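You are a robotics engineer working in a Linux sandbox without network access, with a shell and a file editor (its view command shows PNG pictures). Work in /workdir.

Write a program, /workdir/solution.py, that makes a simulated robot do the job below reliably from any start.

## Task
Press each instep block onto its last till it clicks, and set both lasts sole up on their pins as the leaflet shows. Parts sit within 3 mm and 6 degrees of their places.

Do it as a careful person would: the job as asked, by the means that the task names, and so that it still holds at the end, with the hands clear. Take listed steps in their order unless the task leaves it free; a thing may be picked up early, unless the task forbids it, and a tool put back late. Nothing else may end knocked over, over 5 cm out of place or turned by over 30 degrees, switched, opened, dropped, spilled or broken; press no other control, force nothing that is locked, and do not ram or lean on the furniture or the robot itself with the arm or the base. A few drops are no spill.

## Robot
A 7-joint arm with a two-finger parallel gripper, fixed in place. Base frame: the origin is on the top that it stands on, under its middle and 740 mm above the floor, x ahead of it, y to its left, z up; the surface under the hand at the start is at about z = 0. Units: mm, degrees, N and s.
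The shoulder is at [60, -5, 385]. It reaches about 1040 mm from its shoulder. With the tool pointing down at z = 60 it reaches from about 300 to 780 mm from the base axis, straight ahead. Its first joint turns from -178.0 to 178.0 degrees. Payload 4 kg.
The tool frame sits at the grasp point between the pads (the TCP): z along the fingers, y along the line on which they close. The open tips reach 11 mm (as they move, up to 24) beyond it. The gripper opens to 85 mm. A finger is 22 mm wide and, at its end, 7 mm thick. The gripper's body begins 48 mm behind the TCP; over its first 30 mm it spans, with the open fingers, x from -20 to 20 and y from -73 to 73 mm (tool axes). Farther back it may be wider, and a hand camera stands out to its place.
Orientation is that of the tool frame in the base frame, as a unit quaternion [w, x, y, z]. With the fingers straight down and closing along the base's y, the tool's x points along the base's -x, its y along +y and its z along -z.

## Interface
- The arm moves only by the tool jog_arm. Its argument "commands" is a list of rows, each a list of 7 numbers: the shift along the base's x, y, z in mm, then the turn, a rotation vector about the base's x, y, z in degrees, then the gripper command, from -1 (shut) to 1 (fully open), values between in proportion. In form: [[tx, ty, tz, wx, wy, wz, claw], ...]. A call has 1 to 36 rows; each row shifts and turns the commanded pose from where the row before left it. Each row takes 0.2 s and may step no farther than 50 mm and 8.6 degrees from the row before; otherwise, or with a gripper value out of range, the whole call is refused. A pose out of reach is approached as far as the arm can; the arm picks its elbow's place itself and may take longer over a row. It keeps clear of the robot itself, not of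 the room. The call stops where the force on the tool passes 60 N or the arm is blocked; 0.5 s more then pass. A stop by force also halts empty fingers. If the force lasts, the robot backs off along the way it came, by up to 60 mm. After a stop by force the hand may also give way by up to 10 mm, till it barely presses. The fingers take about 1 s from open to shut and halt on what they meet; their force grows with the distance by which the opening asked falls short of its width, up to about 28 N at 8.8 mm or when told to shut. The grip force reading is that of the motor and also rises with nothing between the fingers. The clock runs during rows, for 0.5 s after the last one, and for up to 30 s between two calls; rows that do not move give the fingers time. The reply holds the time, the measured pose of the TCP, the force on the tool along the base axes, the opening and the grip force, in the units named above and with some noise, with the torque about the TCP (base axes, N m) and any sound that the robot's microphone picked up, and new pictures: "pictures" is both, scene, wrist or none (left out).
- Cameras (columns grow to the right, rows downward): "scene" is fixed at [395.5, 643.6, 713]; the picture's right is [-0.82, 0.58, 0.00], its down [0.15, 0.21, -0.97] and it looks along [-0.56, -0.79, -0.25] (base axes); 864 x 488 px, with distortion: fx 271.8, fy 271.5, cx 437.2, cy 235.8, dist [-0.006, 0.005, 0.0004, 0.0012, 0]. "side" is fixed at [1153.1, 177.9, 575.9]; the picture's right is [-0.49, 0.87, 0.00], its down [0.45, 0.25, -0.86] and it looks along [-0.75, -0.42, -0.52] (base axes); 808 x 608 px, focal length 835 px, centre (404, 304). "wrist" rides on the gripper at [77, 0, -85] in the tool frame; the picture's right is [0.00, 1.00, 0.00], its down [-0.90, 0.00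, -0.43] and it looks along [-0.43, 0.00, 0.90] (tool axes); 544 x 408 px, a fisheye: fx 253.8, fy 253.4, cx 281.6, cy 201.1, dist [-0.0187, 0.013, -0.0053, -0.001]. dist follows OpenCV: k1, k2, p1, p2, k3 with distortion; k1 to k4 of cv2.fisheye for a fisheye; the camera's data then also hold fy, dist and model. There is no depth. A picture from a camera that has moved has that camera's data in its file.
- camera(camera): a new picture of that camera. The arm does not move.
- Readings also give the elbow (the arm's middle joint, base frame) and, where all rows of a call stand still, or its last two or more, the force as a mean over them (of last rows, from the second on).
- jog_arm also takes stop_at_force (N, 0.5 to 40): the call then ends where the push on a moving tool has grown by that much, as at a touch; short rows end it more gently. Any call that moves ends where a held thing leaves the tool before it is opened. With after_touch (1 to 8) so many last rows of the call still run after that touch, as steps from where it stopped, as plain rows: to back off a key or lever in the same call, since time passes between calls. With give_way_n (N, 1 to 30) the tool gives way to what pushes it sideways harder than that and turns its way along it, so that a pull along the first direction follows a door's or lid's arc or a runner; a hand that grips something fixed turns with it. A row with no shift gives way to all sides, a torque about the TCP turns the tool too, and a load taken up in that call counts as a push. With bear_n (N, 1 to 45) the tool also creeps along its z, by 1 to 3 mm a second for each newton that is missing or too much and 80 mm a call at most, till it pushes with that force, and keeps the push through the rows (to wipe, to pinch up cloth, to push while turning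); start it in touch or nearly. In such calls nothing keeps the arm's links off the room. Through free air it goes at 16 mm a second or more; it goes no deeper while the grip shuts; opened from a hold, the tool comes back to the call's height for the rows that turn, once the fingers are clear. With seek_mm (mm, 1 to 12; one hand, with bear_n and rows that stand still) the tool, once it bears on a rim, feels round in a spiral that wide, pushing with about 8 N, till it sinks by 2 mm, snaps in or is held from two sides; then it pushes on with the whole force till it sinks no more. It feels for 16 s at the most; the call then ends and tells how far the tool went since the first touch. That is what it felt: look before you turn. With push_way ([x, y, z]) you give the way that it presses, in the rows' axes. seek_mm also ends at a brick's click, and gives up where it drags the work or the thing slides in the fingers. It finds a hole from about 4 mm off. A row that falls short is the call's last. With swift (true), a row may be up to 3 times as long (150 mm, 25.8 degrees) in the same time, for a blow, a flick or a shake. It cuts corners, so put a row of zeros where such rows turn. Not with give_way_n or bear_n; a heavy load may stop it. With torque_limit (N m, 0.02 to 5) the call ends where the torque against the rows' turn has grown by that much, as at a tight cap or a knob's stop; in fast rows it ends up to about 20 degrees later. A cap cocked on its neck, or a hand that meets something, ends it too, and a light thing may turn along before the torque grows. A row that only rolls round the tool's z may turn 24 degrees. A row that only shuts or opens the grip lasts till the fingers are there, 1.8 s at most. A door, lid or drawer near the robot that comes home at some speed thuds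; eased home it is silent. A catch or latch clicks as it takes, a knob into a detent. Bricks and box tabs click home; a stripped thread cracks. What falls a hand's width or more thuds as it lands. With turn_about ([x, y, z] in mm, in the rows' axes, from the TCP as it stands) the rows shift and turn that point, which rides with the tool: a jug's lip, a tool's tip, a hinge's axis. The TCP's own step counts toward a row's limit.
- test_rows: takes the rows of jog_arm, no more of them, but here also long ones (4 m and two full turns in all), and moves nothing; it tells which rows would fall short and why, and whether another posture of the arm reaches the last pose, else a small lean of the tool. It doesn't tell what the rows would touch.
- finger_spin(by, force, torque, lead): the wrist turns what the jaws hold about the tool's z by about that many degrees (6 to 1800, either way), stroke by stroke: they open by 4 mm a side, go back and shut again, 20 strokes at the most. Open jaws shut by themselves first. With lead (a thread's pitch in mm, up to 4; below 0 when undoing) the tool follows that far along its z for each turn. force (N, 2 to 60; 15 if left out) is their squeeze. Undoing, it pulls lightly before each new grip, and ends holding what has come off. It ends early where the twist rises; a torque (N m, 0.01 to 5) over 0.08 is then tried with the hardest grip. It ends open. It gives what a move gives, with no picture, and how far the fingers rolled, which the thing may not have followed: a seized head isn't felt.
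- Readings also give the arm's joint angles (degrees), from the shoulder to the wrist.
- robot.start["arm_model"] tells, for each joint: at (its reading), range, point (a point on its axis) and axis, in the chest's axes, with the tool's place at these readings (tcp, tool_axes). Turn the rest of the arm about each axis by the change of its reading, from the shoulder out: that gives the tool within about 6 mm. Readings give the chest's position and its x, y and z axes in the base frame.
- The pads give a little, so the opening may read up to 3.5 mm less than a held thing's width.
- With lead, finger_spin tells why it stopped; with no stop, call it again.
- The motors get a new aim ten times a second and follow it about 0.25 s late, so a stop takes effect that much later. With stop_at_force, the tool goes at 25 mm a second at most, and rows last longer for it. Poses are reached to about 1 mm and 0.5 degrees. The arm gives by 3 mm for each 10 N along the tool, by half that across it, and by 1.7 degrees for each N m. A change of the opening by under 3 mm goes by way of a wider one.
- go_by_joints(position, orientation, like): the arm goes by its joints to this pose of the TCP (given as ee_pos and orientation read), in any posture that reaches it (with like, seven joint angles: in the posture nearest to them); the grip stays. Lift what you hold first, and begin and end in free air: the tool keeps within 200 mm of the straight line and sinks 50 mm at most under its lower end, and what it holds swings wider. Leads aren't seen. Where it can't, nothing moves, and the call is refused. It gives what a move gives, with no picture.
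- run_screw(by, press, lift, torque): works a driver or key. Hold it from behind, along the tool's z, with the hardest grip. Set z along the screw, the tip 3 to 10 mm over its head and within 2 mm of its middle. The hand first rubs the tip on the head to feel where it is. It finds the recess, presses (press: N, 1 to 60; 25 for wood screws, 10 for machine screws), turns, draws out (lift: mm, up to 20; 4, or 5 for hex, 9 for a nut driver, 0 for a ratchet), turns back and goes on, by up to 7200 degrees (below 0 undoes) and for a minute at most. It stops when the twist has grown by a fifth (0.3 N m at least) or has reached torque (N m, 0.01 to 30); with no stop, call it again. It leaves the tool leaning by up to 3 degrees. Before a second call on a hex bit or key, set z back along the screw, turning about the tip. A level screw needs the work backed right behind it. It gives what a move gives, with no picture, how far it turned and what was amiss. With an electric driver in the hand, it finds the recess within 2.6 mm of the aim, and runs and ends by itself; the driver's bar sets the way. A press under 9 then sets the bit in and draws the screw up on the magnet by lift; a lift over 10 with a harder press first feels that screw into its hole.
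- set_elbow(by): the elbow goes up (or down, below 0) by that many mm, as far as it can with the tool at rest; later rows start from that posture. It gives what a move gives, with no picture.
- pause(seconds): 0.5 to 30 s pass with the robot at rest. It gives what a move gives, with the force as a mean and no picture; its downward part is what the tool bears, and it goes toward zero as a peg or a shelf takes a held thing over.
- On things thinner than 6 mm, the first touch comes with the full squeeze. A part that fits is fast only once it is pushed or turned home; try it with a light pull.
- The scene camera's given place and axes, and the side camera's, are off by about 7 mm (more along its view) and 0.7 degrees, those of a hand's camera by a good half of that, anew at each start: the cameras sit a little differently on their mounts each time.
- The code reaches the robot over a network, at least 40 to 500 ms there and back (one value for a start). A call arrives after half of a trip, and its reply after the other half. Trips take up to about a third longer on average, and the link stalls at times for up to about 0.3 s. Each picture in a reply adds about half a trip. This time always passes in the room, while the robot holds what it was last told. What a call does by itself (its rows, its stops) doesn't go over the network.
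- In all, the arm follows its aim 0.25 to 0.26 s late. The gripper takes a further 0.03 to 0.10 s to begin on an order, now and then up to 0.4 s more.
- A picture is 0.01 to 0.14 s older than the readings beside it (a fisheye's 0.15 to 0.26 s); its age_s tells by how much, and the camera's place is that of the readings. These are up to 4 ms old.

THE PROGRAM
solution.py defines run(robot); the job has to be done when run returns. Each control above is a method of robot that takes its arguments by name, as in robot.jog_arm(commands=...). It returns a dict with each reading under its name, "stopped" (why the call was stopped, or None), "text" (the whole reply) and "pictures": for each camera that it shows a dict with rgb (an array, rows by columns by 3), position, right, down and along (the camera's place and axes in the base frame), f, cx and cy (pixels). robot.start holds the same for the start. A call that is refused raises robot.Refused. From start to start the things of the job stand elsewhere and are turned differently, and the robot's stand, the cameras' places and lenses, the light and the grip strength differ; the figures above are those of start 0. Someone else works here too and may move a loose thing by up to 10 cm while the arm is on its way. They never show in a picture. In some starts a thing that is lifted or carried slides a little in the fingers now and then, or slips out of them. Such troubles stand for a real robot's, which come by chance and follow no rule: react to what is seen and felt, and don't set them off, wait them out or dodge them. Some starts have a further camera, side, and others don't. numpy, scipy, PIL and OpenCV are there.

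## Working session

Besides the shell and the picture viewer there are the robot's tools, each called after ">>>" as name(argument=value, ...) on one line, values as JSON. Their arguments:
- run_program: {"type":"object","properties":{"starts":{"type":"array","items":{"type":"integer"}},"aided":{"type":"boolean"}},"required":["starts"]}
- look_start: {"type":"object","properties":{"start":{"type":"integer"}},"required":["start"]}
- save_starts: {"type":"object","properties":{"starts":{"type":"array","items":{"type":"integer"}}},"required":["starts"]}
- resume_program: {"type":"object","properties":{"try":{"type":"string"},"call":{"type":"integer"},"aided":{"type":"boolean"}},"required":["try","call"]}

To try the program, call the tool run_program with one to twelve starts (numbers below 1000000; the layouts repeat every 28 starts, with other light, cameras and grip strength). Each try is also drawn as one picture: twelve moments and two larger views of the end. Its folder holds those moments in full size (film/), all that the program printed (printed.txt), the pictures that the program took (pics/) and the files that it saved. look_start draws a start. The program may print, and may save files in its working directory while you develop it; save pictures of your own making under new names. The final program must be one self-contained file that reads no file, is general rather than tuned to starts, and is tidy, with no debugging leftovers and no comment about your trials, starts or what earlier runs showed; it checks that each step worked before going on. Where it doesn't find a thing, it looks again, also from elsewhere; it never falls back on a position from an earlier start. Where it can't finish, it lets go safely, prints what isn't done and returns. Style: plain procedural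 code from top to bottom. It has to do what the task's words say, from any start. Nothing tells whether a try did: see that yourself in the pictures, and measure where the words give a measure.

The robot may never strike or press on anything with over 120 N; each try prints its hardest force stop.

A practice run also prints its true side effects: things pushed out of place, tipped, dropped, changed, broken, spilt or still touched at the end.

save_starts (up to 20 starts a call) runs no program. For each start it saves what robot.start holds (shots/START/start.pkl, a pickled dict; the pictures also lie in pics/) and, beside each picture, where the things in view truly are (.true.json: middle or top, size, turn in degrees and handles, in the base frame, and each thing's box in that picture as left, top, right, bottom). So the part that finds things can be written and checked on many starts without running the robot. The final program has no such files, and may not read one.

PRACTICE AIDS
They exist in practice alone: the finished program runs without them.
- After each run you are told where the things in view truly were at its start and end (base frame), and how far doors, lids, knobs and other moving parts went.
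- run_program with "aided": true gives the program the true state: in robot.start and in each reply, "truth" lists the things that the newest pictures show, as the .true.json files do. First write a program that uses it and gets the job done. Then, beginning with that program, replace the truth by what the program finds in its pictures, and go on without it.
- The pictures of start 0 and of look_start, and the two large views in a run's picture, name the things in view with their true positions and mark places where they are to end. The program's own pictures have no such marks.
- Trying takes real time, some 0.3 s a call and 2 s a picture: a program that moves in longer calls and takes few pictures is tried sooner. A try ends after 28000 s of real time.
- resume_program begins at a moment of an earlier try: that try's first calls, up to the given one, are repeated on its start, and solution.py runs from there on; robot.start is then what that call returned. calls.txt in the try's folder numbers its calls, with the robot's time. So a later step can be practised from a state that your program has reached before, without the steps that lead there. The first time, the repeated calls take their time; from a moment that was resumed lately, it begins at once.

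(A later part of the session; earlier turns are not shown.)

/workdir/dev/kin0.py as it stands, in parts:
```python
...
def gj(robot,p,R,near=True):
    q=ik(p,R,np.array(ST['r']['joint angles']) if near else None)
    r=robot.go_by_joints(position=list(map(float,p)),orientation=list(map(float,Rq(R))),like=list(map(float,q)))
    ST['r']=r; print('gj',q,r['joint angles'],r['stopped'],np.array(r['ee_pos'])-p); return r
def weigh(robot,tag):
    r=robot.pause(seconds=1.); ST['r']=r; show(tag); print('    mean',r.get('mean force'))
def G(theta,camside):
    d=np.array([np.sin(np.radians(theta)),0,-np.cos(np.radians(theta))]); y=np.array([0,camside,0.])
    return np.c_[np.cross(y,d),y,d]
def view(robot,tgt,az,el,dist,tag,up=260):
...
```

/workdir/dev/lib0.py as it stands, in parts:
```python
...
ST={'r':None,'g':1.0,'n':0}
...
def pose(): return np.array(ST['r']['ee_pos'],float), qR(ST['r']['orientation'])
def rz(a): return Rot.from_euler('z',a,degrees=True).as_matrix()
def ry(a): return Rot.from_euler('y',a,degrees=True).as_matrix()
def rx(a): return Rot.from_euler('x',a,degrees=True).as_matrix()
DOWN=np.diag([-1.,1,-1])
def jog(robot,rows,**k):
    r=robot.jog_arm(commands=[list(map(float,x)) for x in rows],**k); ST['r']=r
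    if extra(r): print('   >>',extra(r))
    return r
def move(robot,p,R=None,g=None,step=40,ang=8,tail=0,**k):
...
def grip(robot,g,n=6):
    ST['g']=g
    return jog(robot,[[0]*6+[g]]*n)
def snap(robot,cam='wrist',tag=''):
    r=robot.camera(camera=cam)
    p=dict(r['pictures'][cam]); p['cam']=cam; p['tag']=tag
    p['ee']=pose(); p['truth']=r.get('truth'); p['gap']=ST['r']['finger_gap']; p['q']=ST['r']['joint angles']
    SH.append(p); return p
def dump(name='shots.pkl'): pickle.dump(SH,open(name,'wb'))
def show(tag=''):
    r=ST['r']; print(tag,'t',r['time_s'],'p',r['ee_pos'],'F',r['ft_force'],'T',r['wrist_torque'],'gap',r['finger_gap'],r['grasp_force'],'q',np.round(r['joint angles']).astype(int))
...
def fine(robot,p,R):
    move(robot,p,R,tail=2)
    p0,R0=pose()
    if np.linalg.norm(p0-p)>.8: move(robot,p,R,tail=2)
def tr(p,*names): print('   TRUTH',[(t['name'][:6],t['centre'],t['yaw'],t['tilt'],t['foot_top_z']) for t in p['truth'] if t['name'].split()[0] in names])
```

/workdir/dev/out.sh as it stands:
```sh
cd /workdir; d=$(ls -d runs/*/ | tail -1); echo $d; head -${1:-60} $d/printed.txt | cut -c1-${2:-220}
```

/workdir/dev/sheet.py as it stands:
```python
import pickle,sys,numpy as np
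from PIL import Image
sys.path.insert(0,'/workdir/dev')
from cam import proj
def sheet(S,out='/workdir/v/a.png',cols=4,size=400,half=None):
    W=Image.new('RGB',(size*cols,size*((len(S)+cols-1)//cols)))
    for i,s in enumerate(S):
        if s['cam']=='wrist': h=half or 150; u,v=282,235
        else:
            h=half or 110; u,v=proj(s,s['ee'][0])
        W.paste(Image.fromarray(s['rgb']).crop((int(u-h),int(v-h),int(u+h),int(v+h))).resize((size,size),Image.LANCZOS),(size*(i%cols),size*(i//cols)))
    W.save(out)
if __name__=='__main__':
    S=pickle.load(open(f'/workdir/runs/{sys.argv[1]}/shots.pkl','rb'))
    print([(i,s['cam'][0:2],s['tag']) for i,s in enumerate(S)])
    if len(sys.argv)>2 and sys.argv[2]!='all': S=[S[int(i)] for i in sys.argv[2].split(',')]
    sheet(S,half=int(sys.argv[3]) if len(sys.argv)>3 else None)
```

View /workdir/v/b.png

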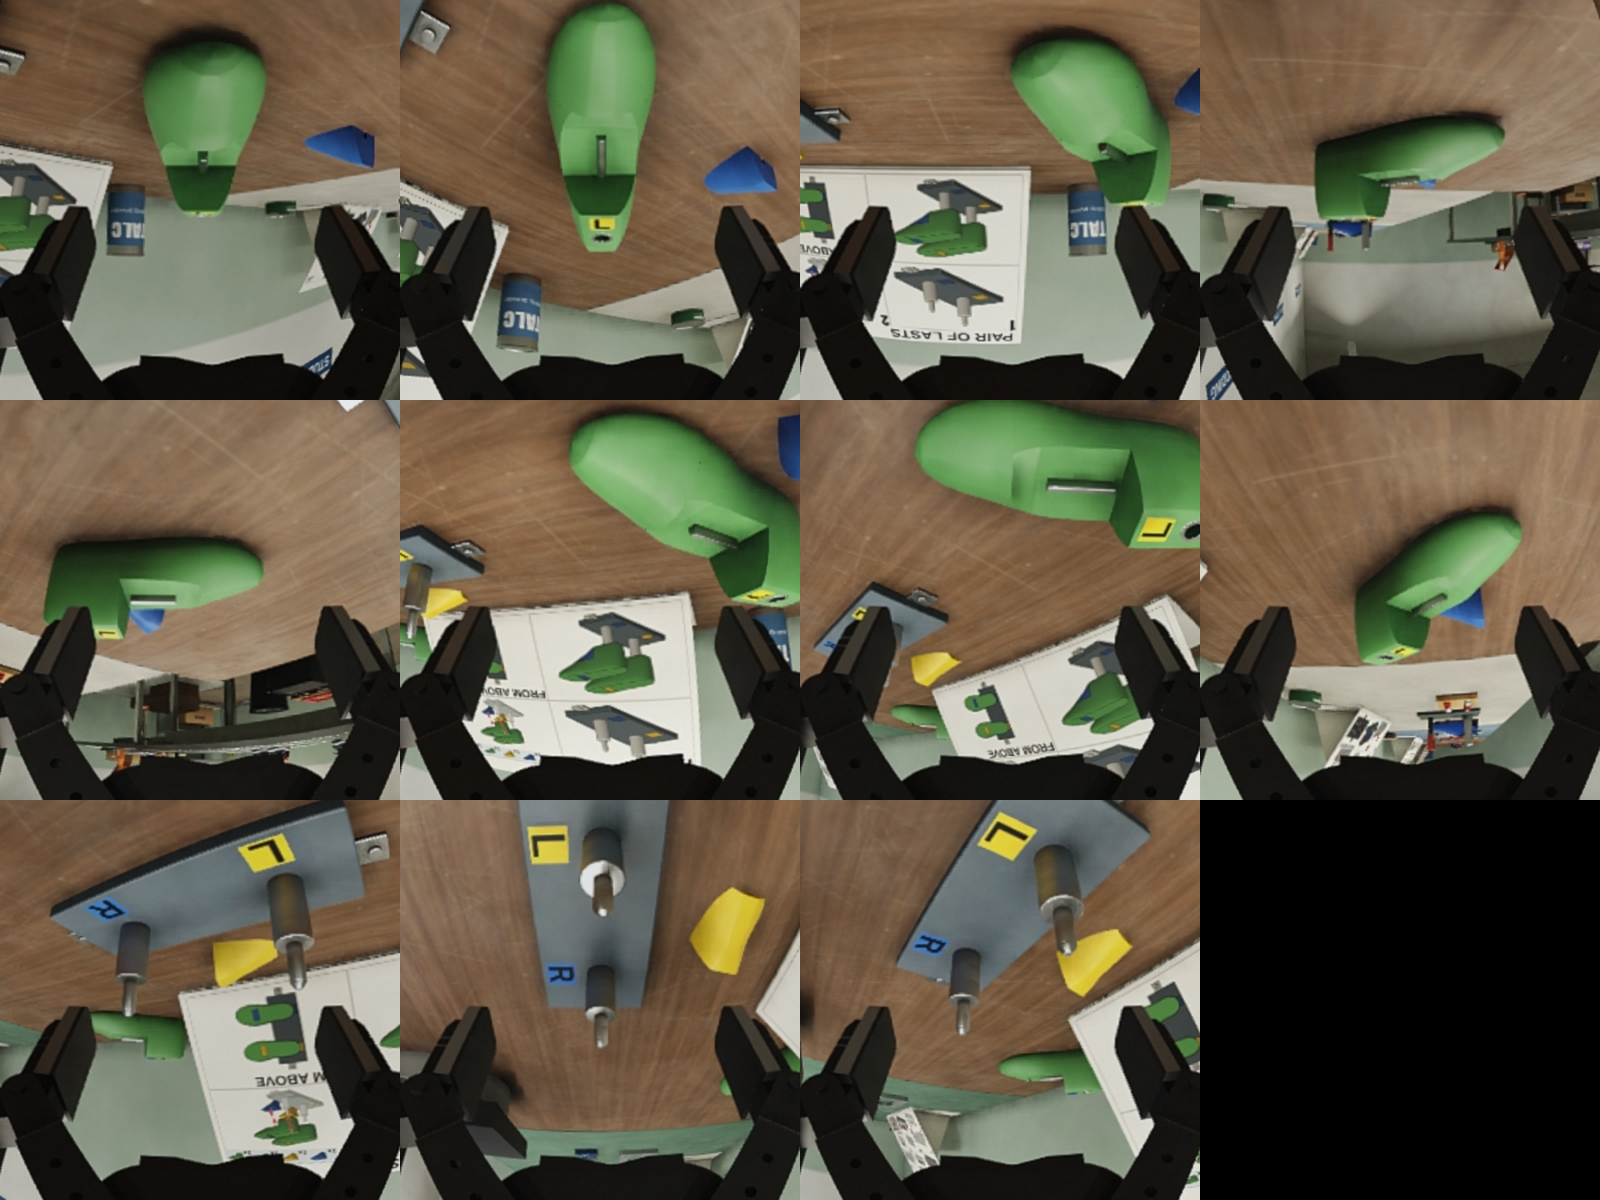

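View /workdir/v/a.png

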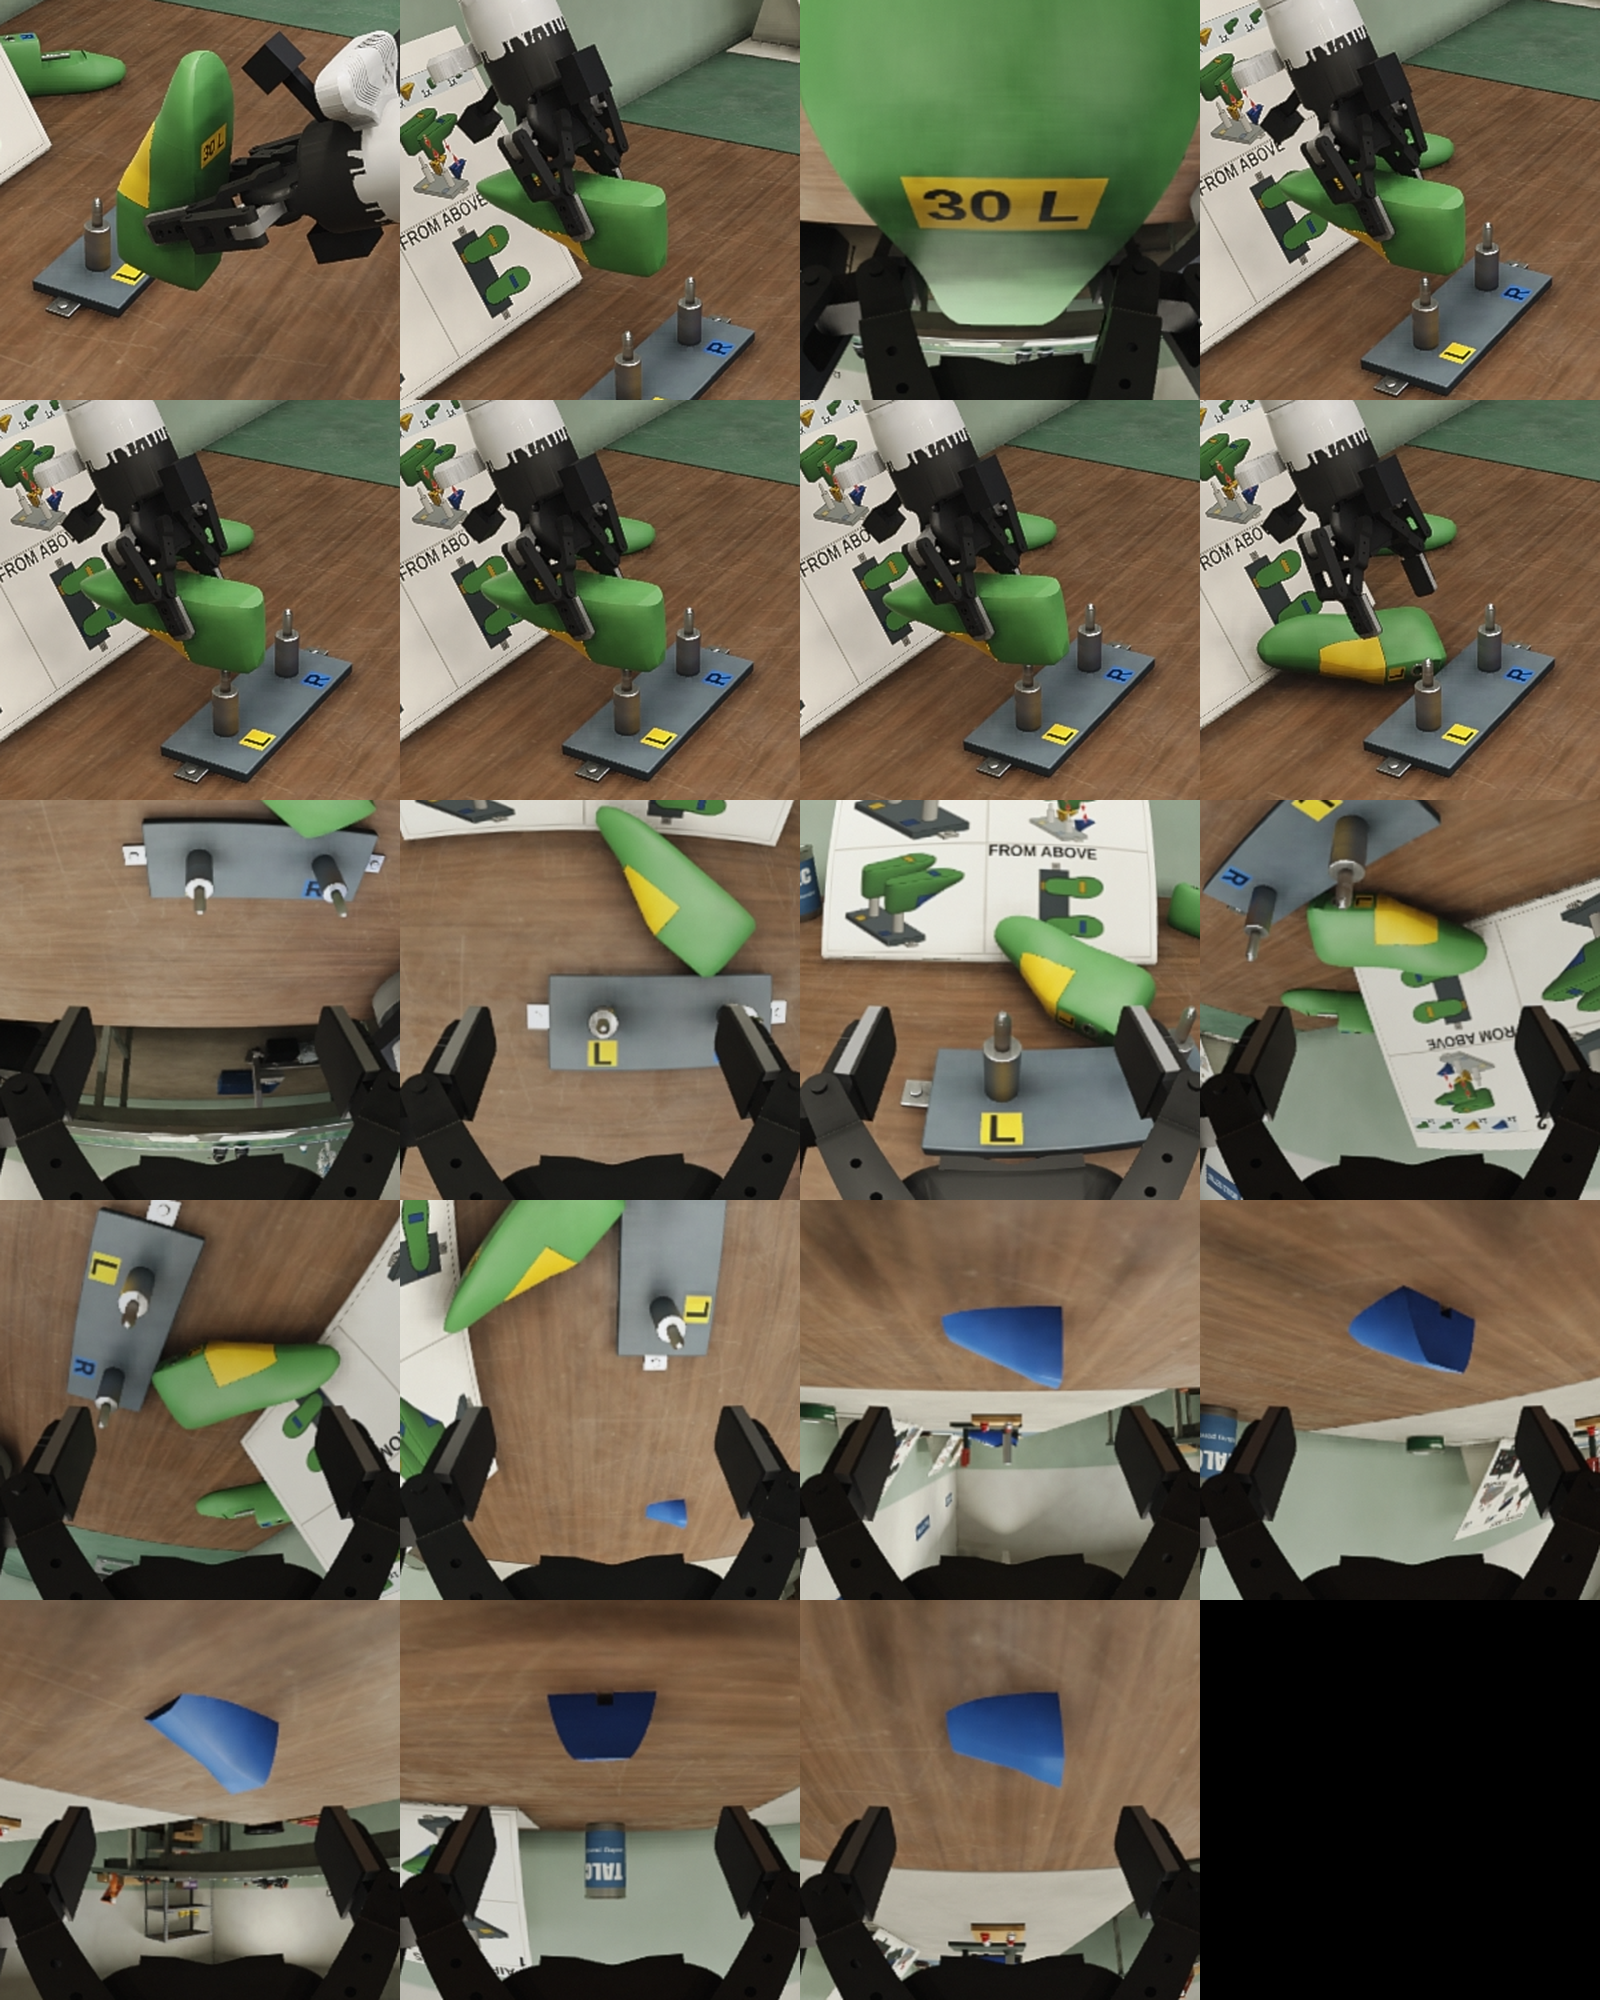

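View /workdir/start0/pics/000_side.png

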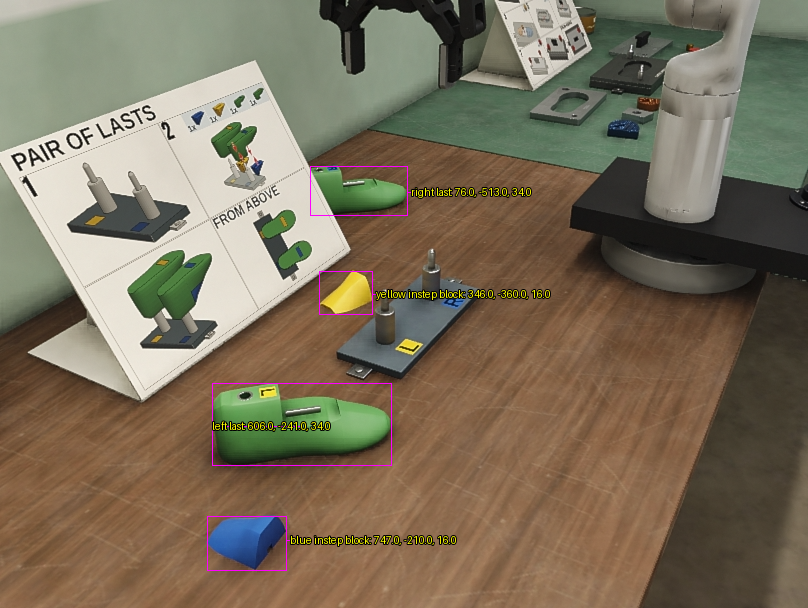

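```bash
cd /workdir; cat runs/012_start0/calls.txt | cut -c1-150 | tail -60; cat runs/013_start0/printed.txt | cut -c1-260 | head -40; ls runs/012_start0
```

```text
1 2.8 s go_by_joints
2 4.9 s jog_arm
3 6.2 s jog_arm
4 7.4 s jog_arm
5 10.1 s jog_arm
6 12.2 s jog_arm
7 14.3 s pause
8 20.4 s go_by_joints
9 22.0 s jog_arm
10 23.3 s jog_arm
11 24.5 s jog_arm
12 27.2 s jog_arm
13 29.5 s jog_arm
14 30.9 s jog_arm
15 31.0 s camera
16 34.6 s go_by_joints
17 36.2 s jog_arm
18 37.5 s jog_arm
19 40.0 s jog_arm
20 40.2 s camera
21 42.9 s jog_arm
22 44.6 s pause
23 44.8 s camera
24 50.9 s go_by_joints
25 52.5 s pause
26 52.7 s camera
27 54.3 s jog_arm
28 56.9 s jog_arm
29 58.6 s pause
30 58.8 s camera
31 61.0 s jog_arm
32 62.6 s pause
33 62.8 s camera
34 65.0 s jog_arm
35 66.6 s pause
36 66.8 s camera
37 68.8 s jog_arm
38 68.9 s camera
39 70.9 s jog_arm
40 71.1 s camera
41 73.5 s jog_arm
42 73.6 s camera
43 76.0 s jog_arm
44 76.2 s camera
45 78.2 s jog_arm
46 78.3 s camera
47 80.1 s jog_arm
48 80.3 s camera
49 82.7 s jog_arm
50 82.8 s camera
51 83.1 s camera
52 85.9 s jog_arm
53 87.6 s pause
54 87.8 s camera
   TRUTH [('left l', [542.0, -122.0, 210.0], -1.0, 90, [119.0, 302.0])]
 t 87.1 p [541.1, -101.6, 184.7] F [-0.1, 0.0, -1.7] T [0.03, 0.01, 0.01] gap 57.2 27.5 q [  51   72   55   94   10   50 -113]
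gj [-46.52  47.27   6.73  81.7  -21.97  74.63 -27.67] [-46.2, 46.9, 7.4, 82.1, -22.3, 74.5, -27.5] None [ 0.3 -0.3  0.1]
over t 95.6 p [413.7, -285.3, 198.4] F [0.3, -0.2, -2.6] T [0.04, -0.04, -0.01] gap 57.2 27.2 q [-46  47   7  82 -22  74 -27]
    mean [0.26, 0.07, -2.99]
   TRUTH [('left l', [415.0, -309.0, 177.0], 0.0, 176, [137.0, 218.0])]
[ 413.4 -285.1  108.5] t 98.9 p [413.0, -284.8, 147.0] F [0.1, -0.3, -2.7] T [0.04, 0.02, -0.02] gap 57.2 27.2 q [-46  52   7  84 -23  68 -25]
   TRUTH [('left l', [414.0, -309.0, 126.0], 0.0, 176, [86.0, 166.0])]
   >> ["stopped in row 9: the force on the tool changed by as much as was asked; the commanded pose now lies on the row's line, as far along as the tool got"]
down t 103.3 p [413.0, -284.9, 134.4] F [0.0, -0.1, -3.1] T [0.02, 0.02, -0.01] gap 57.2 27.8 q [-47  53   7  84 -24  67 -25]
    mean [0.04, -0.03, -3.16]
   TRUTH [('left l', [414.0, -309.0, 113.0], 0.0, 176, [72.0, 155.0])]
more t 104.9 p [413.0, -286.5, 132.6] F [-0.2, -2.9, 3.1] T [0.08, 0.01, 0.01] gap 56.8 26.7 q [-47  53   7  84 -24  67 -24]
   TRUTH [('left l', [414.0, -310.0, 111.0], 0.0, 174, [68.0, 155.0])]
more t 106.4 p [413.4, -288.1, 128.3] F [0.1, -3.4, 4.7] T [0.06, -0.04, -0.01] gap 56.8 27.3 q [-47  54   7  84 -24  67 -24]
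   TRUTH [('left l', [414.0, -308.0, 106.0], 0.0, 168, [53.0, 159.0])]
open t 109.4 p [413.2, -287.7, 128.4] F [-0.1, 0.8, 0.3] T [0.01, 0.01, 0.03] gap 85.4 0.1 q [-47  54   7  84 -24  67 -24]
   TRUTH [('left l', [364.0, -371.0, 27.0], 61.0, 104, [-18.0, 72.0])]
   TRUTH [('left l', [364.0, -371.0, 27.0], 61.0, 104, [-18.0, 72.0]), ('yellow', [380.0, -362.0, 22.0], 62.0, 104, [-7.0, 52.0])]
noview pin -45 40
refused pin -20 25 it found no way there; nothing moved
noview blue 90 25
calls.txt
film
film.png
pics
printed.txt
shots.pkl
solution.py
```

```bash
cd /workdir; python3 - <<'E'
import json,glob,collections
C=collections.Counter()
for s in range(28):
    for f in glob.glob(f'shots/{s}/pics/*.true.json'):
        for t in json.load(open(f))['things']: C[(t['name'],tuple(t.get('size',[])))]+=1
for k,v in sorted(C.items()): print(k,v)
E
```

```text
('blue instep block', (50.0, 57.0, 32.0)) 84
('last leaflet', (420.0, 193.0, 265.0)) 51
('left last', (68.0, 181.0, 69.0)) 84
('right last', (68.0, 181.0, 69.0)) 84
('sealed talc tin', (66.0, 66.0, 120.0)) 9
('yellow instep block', (50.0, 57.0, 32.0)) 84
```

```bash
cd /workdir; cat > dev/e11.py <<'E'
def run(robot):
    ST['r']=robot.start; ST['g']=.75
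    p0,R0=pose(); move(robot,p0+[0,0,8],R0,tail=2); grip(robot,-1); show('regrip'); tr(snap(robot,'side','l'),'left'); snap(robot,'wrist','l2')
    move(robot,pose()[0]+[0,0,120],step=15,tail=2); weigh(robot,'lifted'); tr(snap(robot,'side','l'),'left')
    g=G(-153,1); gp=np.array([-18,1.,13.5]); hole=np.array([-55.7,-.6,69])
    Rp=rz(-90)@rx(180); pin=np.array([415,-255,53.])
    R=Rp@g; p=pin+Rp@(gp-hole)
    gj(robot,p+[0,0,90],R); weigh(robot,'over'); s=snap(robot,'side','l'); tr(s,'left'); snap(robot,'wrist','over')
    t=[t for t in s['truth'] if t['name']=='left last'][0]
    a=180-t['tilt']; sg=1 if t['foot_top_z'][0]>0 else 1
    pp,RR=pose(); c=np.array(t['centre'],float)
    Ro=rz(-90)@ry(a)@rx(180)
    h=c+Ro@[-55.7,-.6,34.5]; print('hole',h,'pitch',a)
    Rn=Rp@Ro.T@RR; hp=RR.T@(h-pp)
    p=pin-Rn@hp
    fine(robot,p+[0,0,36],Rn); show(f'{p}'); tr(snap(robot,'side','l'),'left')
    for i in range(12):
        jog(robot,[[0,0,-1.5,0,0,0,-1]]*2+[[0,0,0,0,0,0,-1]]*3); show('down %.1f'%(pose()[0][2]-p[2])); print('     ',ST['r'].get('mean force'))
        if i%3==2: tr(snap(robot,'side','l'),'left')
        if ST['r']['ft_force'][2]>6: break
    snap(robot,'wrist','in')
    grip(robot,.75); show('open');  tr(snap(robot,'side','l'),'left'); snap(robot,'wrist','open')
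    move(robot,pose()[0]-Rn[:,2]*110,Rn,tail=2); tr(snap(robot,'wrist','pin'),'left','yellow'); snap(robot,'side','l')
    dump()
E
cat dev/lib0.py dev/kin0.py dev/e11.py > solution.py
```

```text
(no output)
```

>>> resume_program(try="012_start0", call=48, aided=true)

```text
start 0: the program ran to its end; ended at 128 s after 37 calls; force stops 0; side effects: none; picture: runs/015_start0/film.png
truly, at the start (base frame, mm): left last middle [606.0, -241.0, 34.0], turned 42.0 degrees; right last middle [76.0, -513.0, 34.0], turned 45.0 degrees; yellow instep block middle [346.0, -360.0, 16.0], turned -105.0 degrees; blue instep block middle [747.0, -210.0, 16.0], turned -176.0 degrees
truly, at the end (base frame, mm): left last middle [415.0, -313.0, 87.0], turned 1.0 degrees; right last middle [76.0, -513.0, 34.0], turned 45.0 degrees; yellow instep block middle [414.0, -318.0, 68.0], turned 1.0 degrees; blue instep block middle [747.0, -210.0, 16.0], turned -176.0 degrees; last leaflet middle [431.0, -528.0, 133.0], turned 179.0 degrees
87.0, 162.0])]
down 33.1 t 103.0 p [413.3, -291.5, 140.8] F [0.0, 0.4, -2.3] T [0.02, 0.03, 0.01] gap 58.8 27.6 q [-46  52   8  84 -23  67 -25]
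      [0.18, 0.03, -3.22]
down 31.0 t 104.7 p [413.4, -292.3, 138.7] F [-0.3, 0.8, -2.7] T [0.03, -0.02, -0.01] gap 58.8 27.1 q [-46  52   8  84 -24  67 -24]
      [0.12, 0.18, -2.95]
down 28.0 t 106.3 p [413.9, -291.4, 135.7] F [-0.3, 0.0, -3.7] T [0.0, 0.0, 0.01] gap 58.8 27.0 q [-46  52   8  84 -24  67 -24]
      [0.2, 0.01, -3.04]
   TRUTH [('left l', [415.0, -310.0, 116.0], 1.0, 178, [78.0, 153.0])]
down 24.5 t 108.3 p [414.1, -291.3, 132.2] F [0.7, -0.9, -3.0] T [-0.01, -0.03, -0.03] gap 58.8 28.1 q [-46  53   8  84 -24  66 -24]
      [0.56, 0.09, -3.29]
down 21.6 t 110.0 p [414.0, -291.8, 129.3] F [1.8, -0.9, -3.4] T [0.0, -0.1, -0.09] gap 58.8 27.7 q [-46  53   8  84 -24  66 -24]
      [1.43, 0.07, -2.83]
down 18.5 t 111.7 p [414.1, -291.8, 126.2] F [0.4, 0.9, -3.6] T [0.03, -0.04, -0.01] gap 58.8 27.6 q [-46  53   8  84 -24  66 -24]
      [1.26, 0.33, -3.19]
   TRUTH [('left l', [415.0, -310.0, 107.0], 1.0, 178, [69.0, 144.0])]
down 16.9 t 113.6 p [414.0, -292.3, 124.6] F [1.6, 0.4, -3.4] T [0.03, -0.12, -0.06] gap 58.8 27.8 q [-46  54   8  84 -24  66 -24]
      [1.76, 0.1, -2.58]
down 13.4 t 115.3 p [413.9, -291.6, 121.1] F [2.0, 0.1, -2.7] T [0.04, -0.1, -0.02] gap 58.8 27.3 q [-46  54   8  84 -24  65 -24]
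      [1.49, 0.03, -2.75]
down 10.9 t 117.0 p [414.0, -291.2, 118.6] F [1.3, -0.4, -2.1] T [0.0, -0.07, -0.05] gap 58.8 28.0 q [-46  54   7  84 -24  65 -24]
      [1.35, -0.86, -2.88]
   TRUTH [('left l', [415.0, -310.0, 99.0], 1.0, 178, [61.0, 136.0])]
down 7.6 t 118.9 p [413.8, -291.4, 115.3] F [2.5, -0.4, -1.8] T [0.05, -0.14, -0.12] gap 58.8 27.8 q [-46  54   7  84 -24  64 -23]
      [3.14, -0.19, -2.05]
down 4.8 t 120.6 p [413.6, -291.9, 112.5] F [1.4, 0.4, -2.2] T [0.07, -0.11, -0.14] gap 58.8 28.0 q [-46  55   7  84 -24  64 -23]
      [2.57, 0.45, -2.45]
down 1.8 t 122.3 p [413.8, -292.8, 109.5] F [2.0, -2.2, 0.0] T [0.04, -0.13, -0.07] gap 58.8 27.5 q [-46  55   7  84 -24  64 -23]
      [1.79, -1.6, 0.07]
   TRUTH [('left l', [415.0, -311.0, 90.0], 1.0, 180, [55.0, 124.0])]
open t 125.3 p [413.6, -292.8, 109.4] F [-0.1, -0.3, -0.2] T [-0.03, -0.01, 0.03] gap 73.7 0.1 q [-46  55   7  84 -24  64 -23]
   TRUTH [('left l', [415.0, -313.0, 87.0], 1.0, 176, [46.0, 127.0])]
   TRUTH [('left l', [415.0, -313.0, 87.0], 1.0, 176, [46.0, 127.0]), ('yellow', [414.0, -318.0, 68.0], 1.0, 176, [50.0, 86.0])]
```

```bash
cd /workdir; sh dev/out.sh 14 250; python3 dev/sheet.py 015_start0 all 120
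```

```text
runs/015_start0/
regrip t 83.5 p [541.6, -101.6, 72.7] F [0.3, -0.1, 0.5] T [0.0, -0.04, -0.01] gap 58.8 27.7 q [  48   85   50   88    6   47 -120]
   TRUTH [('left l', [543.0, -122.0, 91.0], -1.0, 90, [0.0, 182.0])]
lifted t 88.5 p [540.5, -102.1, 193.7] F [0.7, 0.2, -2.8] T [0.01, -0.02, 0.0] gap 58.8 27.9 q [  51   71   56   94   11   50 -112]
    mean [-0.08, 0.05, -2.73]
   TRUTH [('left l', [542.0, -122.0, 212.0], -1.0, 90, [120.0, 303.0])]
gj [-47.11  47.9    6.66  80.27 -21.69  75.47 -27.59] [-46.3, 47.6, 8.1, 80.6, -22.4, 75.5, -26.9] None [ 0.5 -0.1  0.1]
over t 97.8 p [413.9, -292.7, 198.5] F [0.3, 0.0, -2.3] T [0.02, -0.01, 0.01] gap 58.8 27.4 q [-46  48   8  81 -22  76 -27]
    mean [0.03, -0.12, -2.95]
   TRUTH [('left l', [415.0, -311.0, 178.0], 1.0, 179, [143.0, 213.0])]
hole [ 415.6  -254.71  144.48] pitch 1
[ 413.3  -292.05  107.68] t 101.1 p [413.9, -291.8, 144.3] F [0.2, -0.1, -2.1] T [0.02, 0.01, 0.01] gap 58.8 28.0 q [-46  52   8  84 -23  68 -25]
   TRUTH [('left l', [415.0, -310.0, 124.0], 1.0, 178, [87.0, 162.0])]
down 33.1 t 103.0 p [413.3, -291.5, 140.8] F [0.0, 0.4, -2.3] T [0.02, 0.03, 0.01] gap 58.8 27.6 q [-46  52   8  84 -23  67 -25]
      [0.18, 0.03, -3.22]
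[(0, 'si', 'l'), (1, 'wr', 'l2'), (2, 'si', 'l'), (3, 'si', 'l'), (4, 'wr', 'over'), (5, 'si', 'l'), (6, 'si', 'l'), (7, 'si', 'l'), (8, 'si', 'l'), (9, 'si', 'l'), (10, 'wr', 'in'), (11, 'si', 'l'), (12, 'wr', 'open'), (13, 'wr', 'pin'), (14, 'si', 'l')]
```

View /workdir/v/a.png

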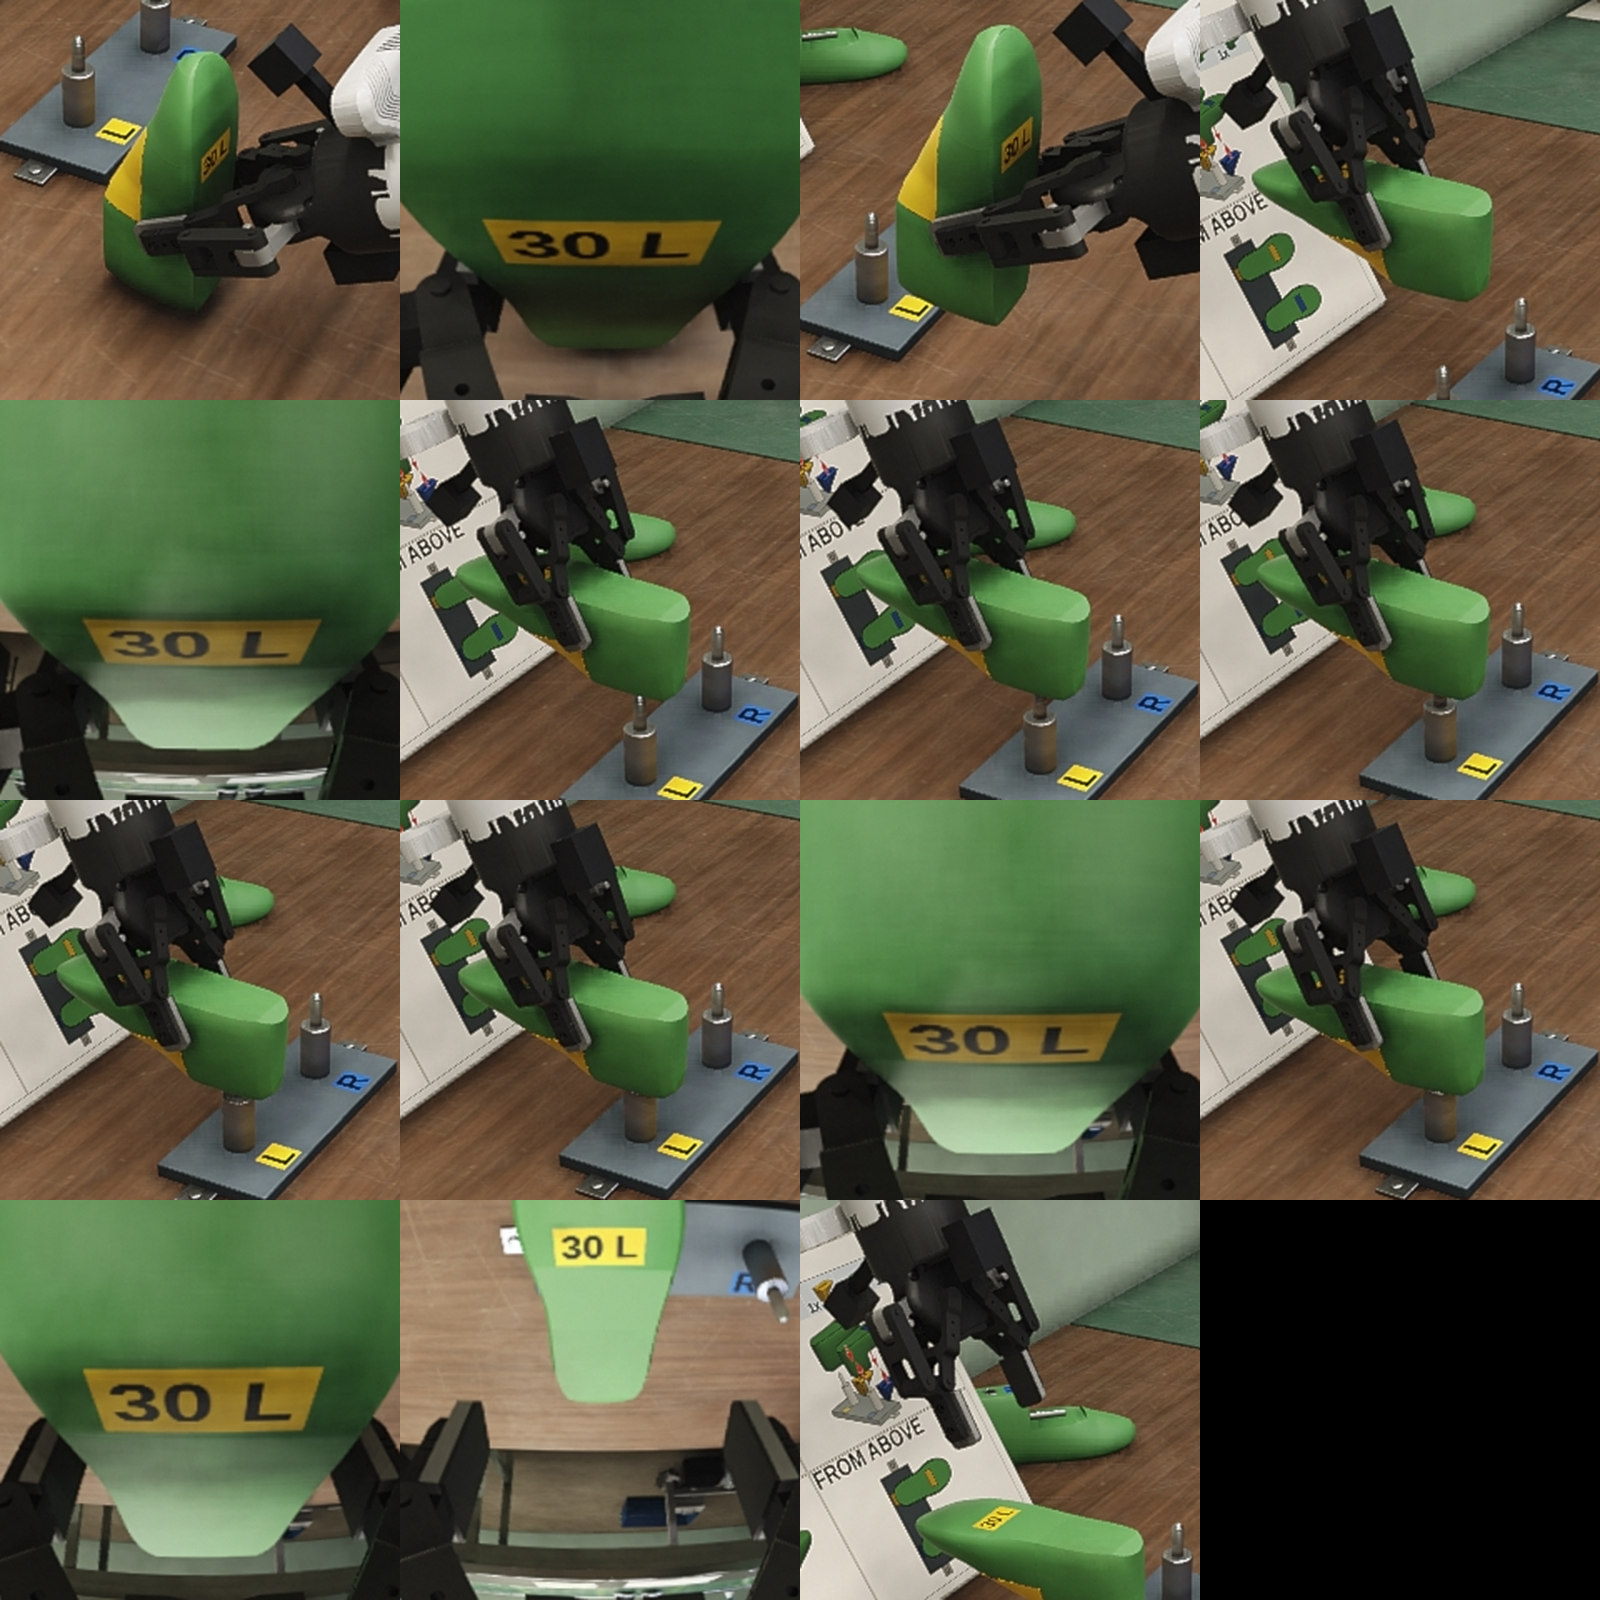

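View /workdir/runs/015_start0/film.png

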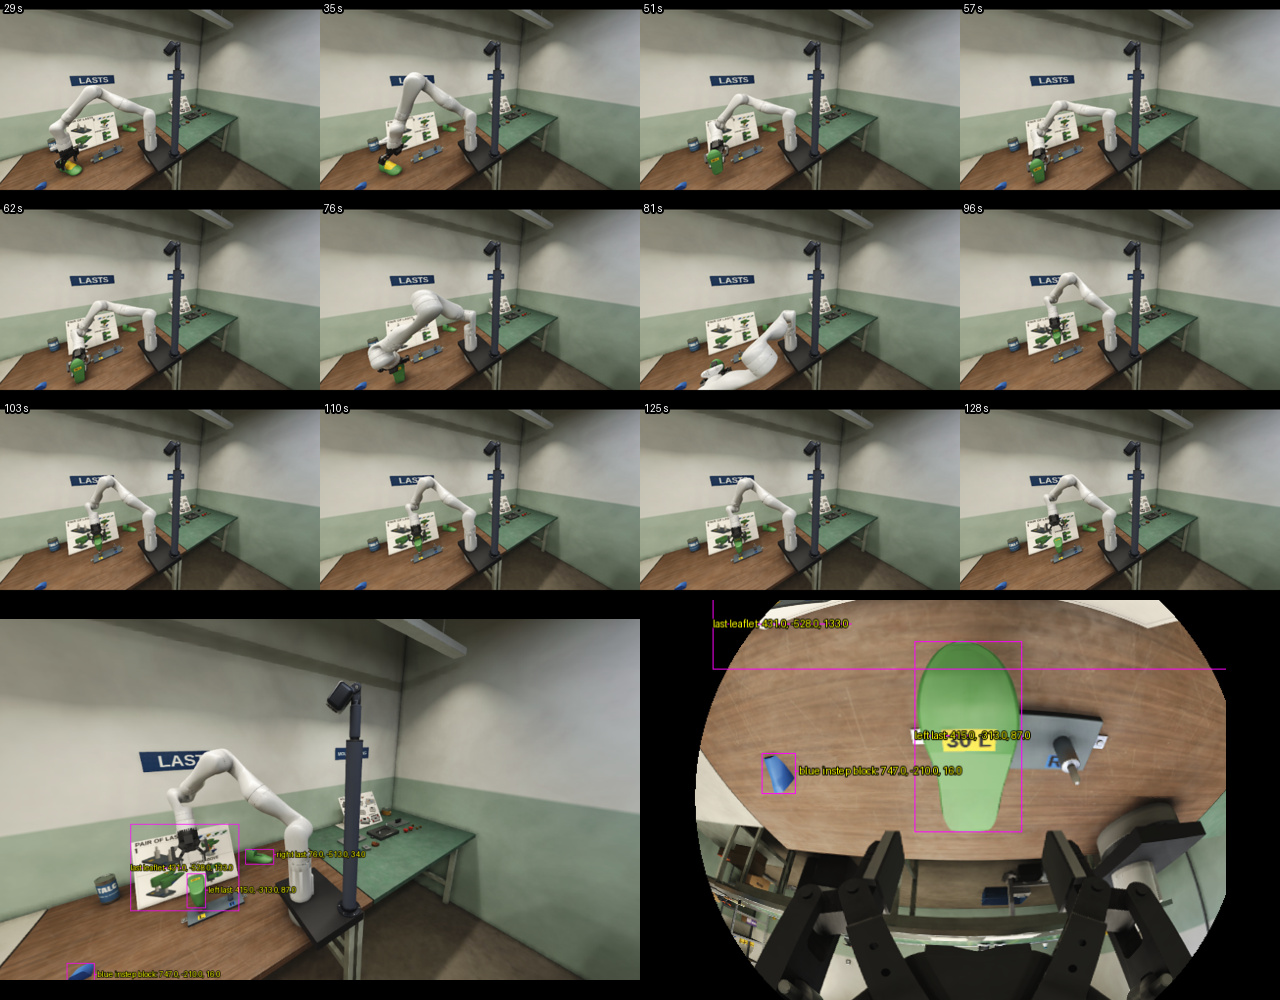

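```bash
cd /workdir; tail -3 runs/015_start0/calls.txt; cat > dev/e12.py <<'E'
def run(robot):
    ST['r']=robot.start; ST['g']=-1
    R=rz(90)@DOWN; pin=np.array([415,-255,0.])
    move(robot,pose()[0]+[0,0,40])
    gj(robot,pin+[0,0,230],R); grip(robot,-1)
    fine(robot,pin+[0,0,160],R); show()
    jog(robot,[[0,0,-2,0,0,0,-1]]*12,stop_at_force=3); weigh(robot,'touch'); tr(snap(robot,'side','l'),'left')
    for i in range(4):
        jog(robot,[[0,0,-2,0,0,0,-1]]*2,stop_at_force=10); weigh(robot,'more'); tr(snap(robot,'side','l'),'left')
        if ST['r']['ft_force'][2]>22: break
    move(robot,pin+[0,0,200],R,tail=2); grip(robot,1); tr(snap(robot,'side','l'),'left'); snap(robot,'wrist','top')
    fine(robot,pin+[0,-20,105],R); grip(robot,-1); weigh(robot,'grip'); tr(snap(robot,'side','l'),'left')
    for i in range(3):
        jog(robot,[[0,0,0,0,0,3,-1]]*3+[[0]*6+[-1]]*3,turn_about=[0,20,0]); show('turn'); tr(snap(robot,'side','l'),'left')
    for i in range(3):
        jog(robot,[[0,0,1.5,0,0,0,-1]]*2+[[0]*6+[-1]]*3); show('pull'); tr(snap(robot,'side','l'),'left')
    grip(robot,1); tr(snap(robot,'side','l'),'left')
    move(robot,pose()[0]+[0,0,120],tail=2); tr(snap(robot,'side','l'),'left')
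    for az,el in ((-90,20),(-60,14),(-120,25),(-180,15),(-150,35),(180,60)): view(robot,[415,-290,70],az,el,260,'onpin',up=260)
    dump()
E
cat dev/lib0.py dev/kin0.py dev/e12.py > solution.py
```

```text
83 127.5 s jog_arm
84 127.6 s camera
85 127.9 s camera
```

>>> resume_program(try="015_start0", call=85, aided=true)

```text
start 0: the program ran to its end; ended at 206 s after 61 calls; force stops 0; side effects: none; picture: runs/016_start0/film.png
truly, at the start (base frame, mm): left last middle [606.0, -241.0, 34.0], turned 42.0 degrees; right last middle [76.0, -513.0, 34.0], turned 45.0 degrees; yellow instep block middle [346.0, -360.0, 16.0], turned -105.0 degrees; blue instep block middle [747.0, -210.0, 16.0], turned -176.0 degrees
truly, at the end (base frame, mm): left last middle [442.0, -307.0, 90.0], turned 28.0 degrees; right last middle [76.0, -513.0, 34.0], turned 45.0 degrees; yellow instep block middle [444.0, -312.0, 72.0], turned 29.0 degrees; blue instep block middle [747.0, -210.0, 16.0], turned -176.0 degrees; last leaflet middle [431.0, -528.0, 133.0], turned 179.0 degrees
0, 176, [46.0, 127.0])]
   >> ["stopped in row 2: the force on the tool changed by as much as was asked; the commanded pose now lies on the row's line, as far along as the tool got"]
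more t 146.6 p [417.4, -255.3, 149.3] F [0.0, -0.1, 0.6] T [-0.03, 0.0, 0.03] gap 0.0 15.8 q [-29  38  10 107 -10  36 -45]
    mean [0.13, 0.07, 0.3]
   TRUTH [('left l', [416.0, -313.0, 87.0], 1.0, 176, [46.0, 127.0])]
more t 149.6 p [417.2, -254.9, 149.1] F [-1.4, 0.5, 8.3] T [0.1, 0.04, 0.0] gap 0.0 15.1 q [-29  38  10 107 -10  36 -45]
    mean [-0.74, 0.73, 7.96]
   TRUTH [('left l', [416.0, -313.0, 87.0], 1.0, 177, [47.0, 127.0])]
more t 152.6 p [418.0, -254.8, 149.1] F [-2.0, 2.5, 14.3] T [0.17, 0.1, 0.01] gap 0.0 15.6 q [-29  38  10 107 -11  36 -45]
    mean [-1.42, 2.21, 14.3]
   TRUTH [('left l', [416.0, -313.0, 87.0], 1.0, 176, [46.0, 127.0])]
   TRUTH [('left l', [415.0, -313.0, 87.0], 1.0, 176, [46.0, 127.0])]
grip t 165.0 p [414.9, -275.3, 105.7] F [-0.1, 0.4, 0.9] T [0.0, 0.01, -0.03] gap 54.3 27.7 q [-32  44   9 106 -12  30 -41]
    mean [-0.34, 0.21, 0.21]
   TRUTH [('left l', [417.0, -313.0, 87.0], 2.0, 176, [46.0, 127.0])]
turn t 167.2 p [418.9, -275.1, 105.7] F [0.2, 2.8, 1.0] T [0.06, -0.04, -0.03] gap 54.3 27.7 q [-33  44   6 106  -9  31 -35]
   TRUTH [('left l', [426.0, -312.0, 86.0], 11.0, 176, [45.0, 127.0])]
turn t 169.3 p [422.0, -273.9, 105.6] F [-3.3, 3.4, 1.1] T [-0.04, -0.02, 0.05] gap 54.3 27.4 q [-34  44   4 105  -6  31 -29]
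   TRUTH [('left l', [435.0, -309.0, 86.0], 20.0, 176, [45.0, 127.0])]
turn t 171.5 p [424.8, -272.7, 105.6] F [-2.1, 3.9, 1.2] T [0.12, 0.04, -0.04] gap 54.3 28.0 q [-36  44   2 105  -4  31 -23]
   TRUTH [('left l', [443.0, -305.0, 86.0], 29.0, 176, [45.0, 127.0])]
pull t 173.4 p [424.8, -272.7, 105.6] F [-0.5, 4.0, -4.4] T [0.05, -0.01, -0.01] gap 54.3 27.3 q [-36  44   2 105  -3  31 -23]
   TRUTH [('left l', [443.0, -305.0, 86.0], 29.0, 176, [46.0, 127.0])]
pull t 175.4 p [424.7, -273.5, 110.1] F [-1.3, 3.6, -2.7] T [0.18, 0.04, -0.01] gap 54.3 27.8 q [-36  44   2 104  -3  32 -22]
   TRUTH [('left l', [443.0, -306.0, 90.0], 29.0, 176, [49.0, 132.0])]
pull t 177.4 p [425.0, -273.3, 113.1] F [-1.0, 1.9, -3.3] T [0.17, 0.1, 0.02] gap 54.3 27.8 q [-36  44   2 104  -3  32 -23]
   TRUTH [('left l', [444.0, -306.0, 93.0], 29.0, 176, [52.0, 135.0])]
   TRUTH [('left l', [442.0, -307.0, 90.0], 28.0, 175, [47.0, 133.0])]
   TRUTH [('left l', [442.0, -307.0, 90.0], 28.0, 175, [47.0, 133.0])]
noview onpin -60 14
noview onpin -180 15
```

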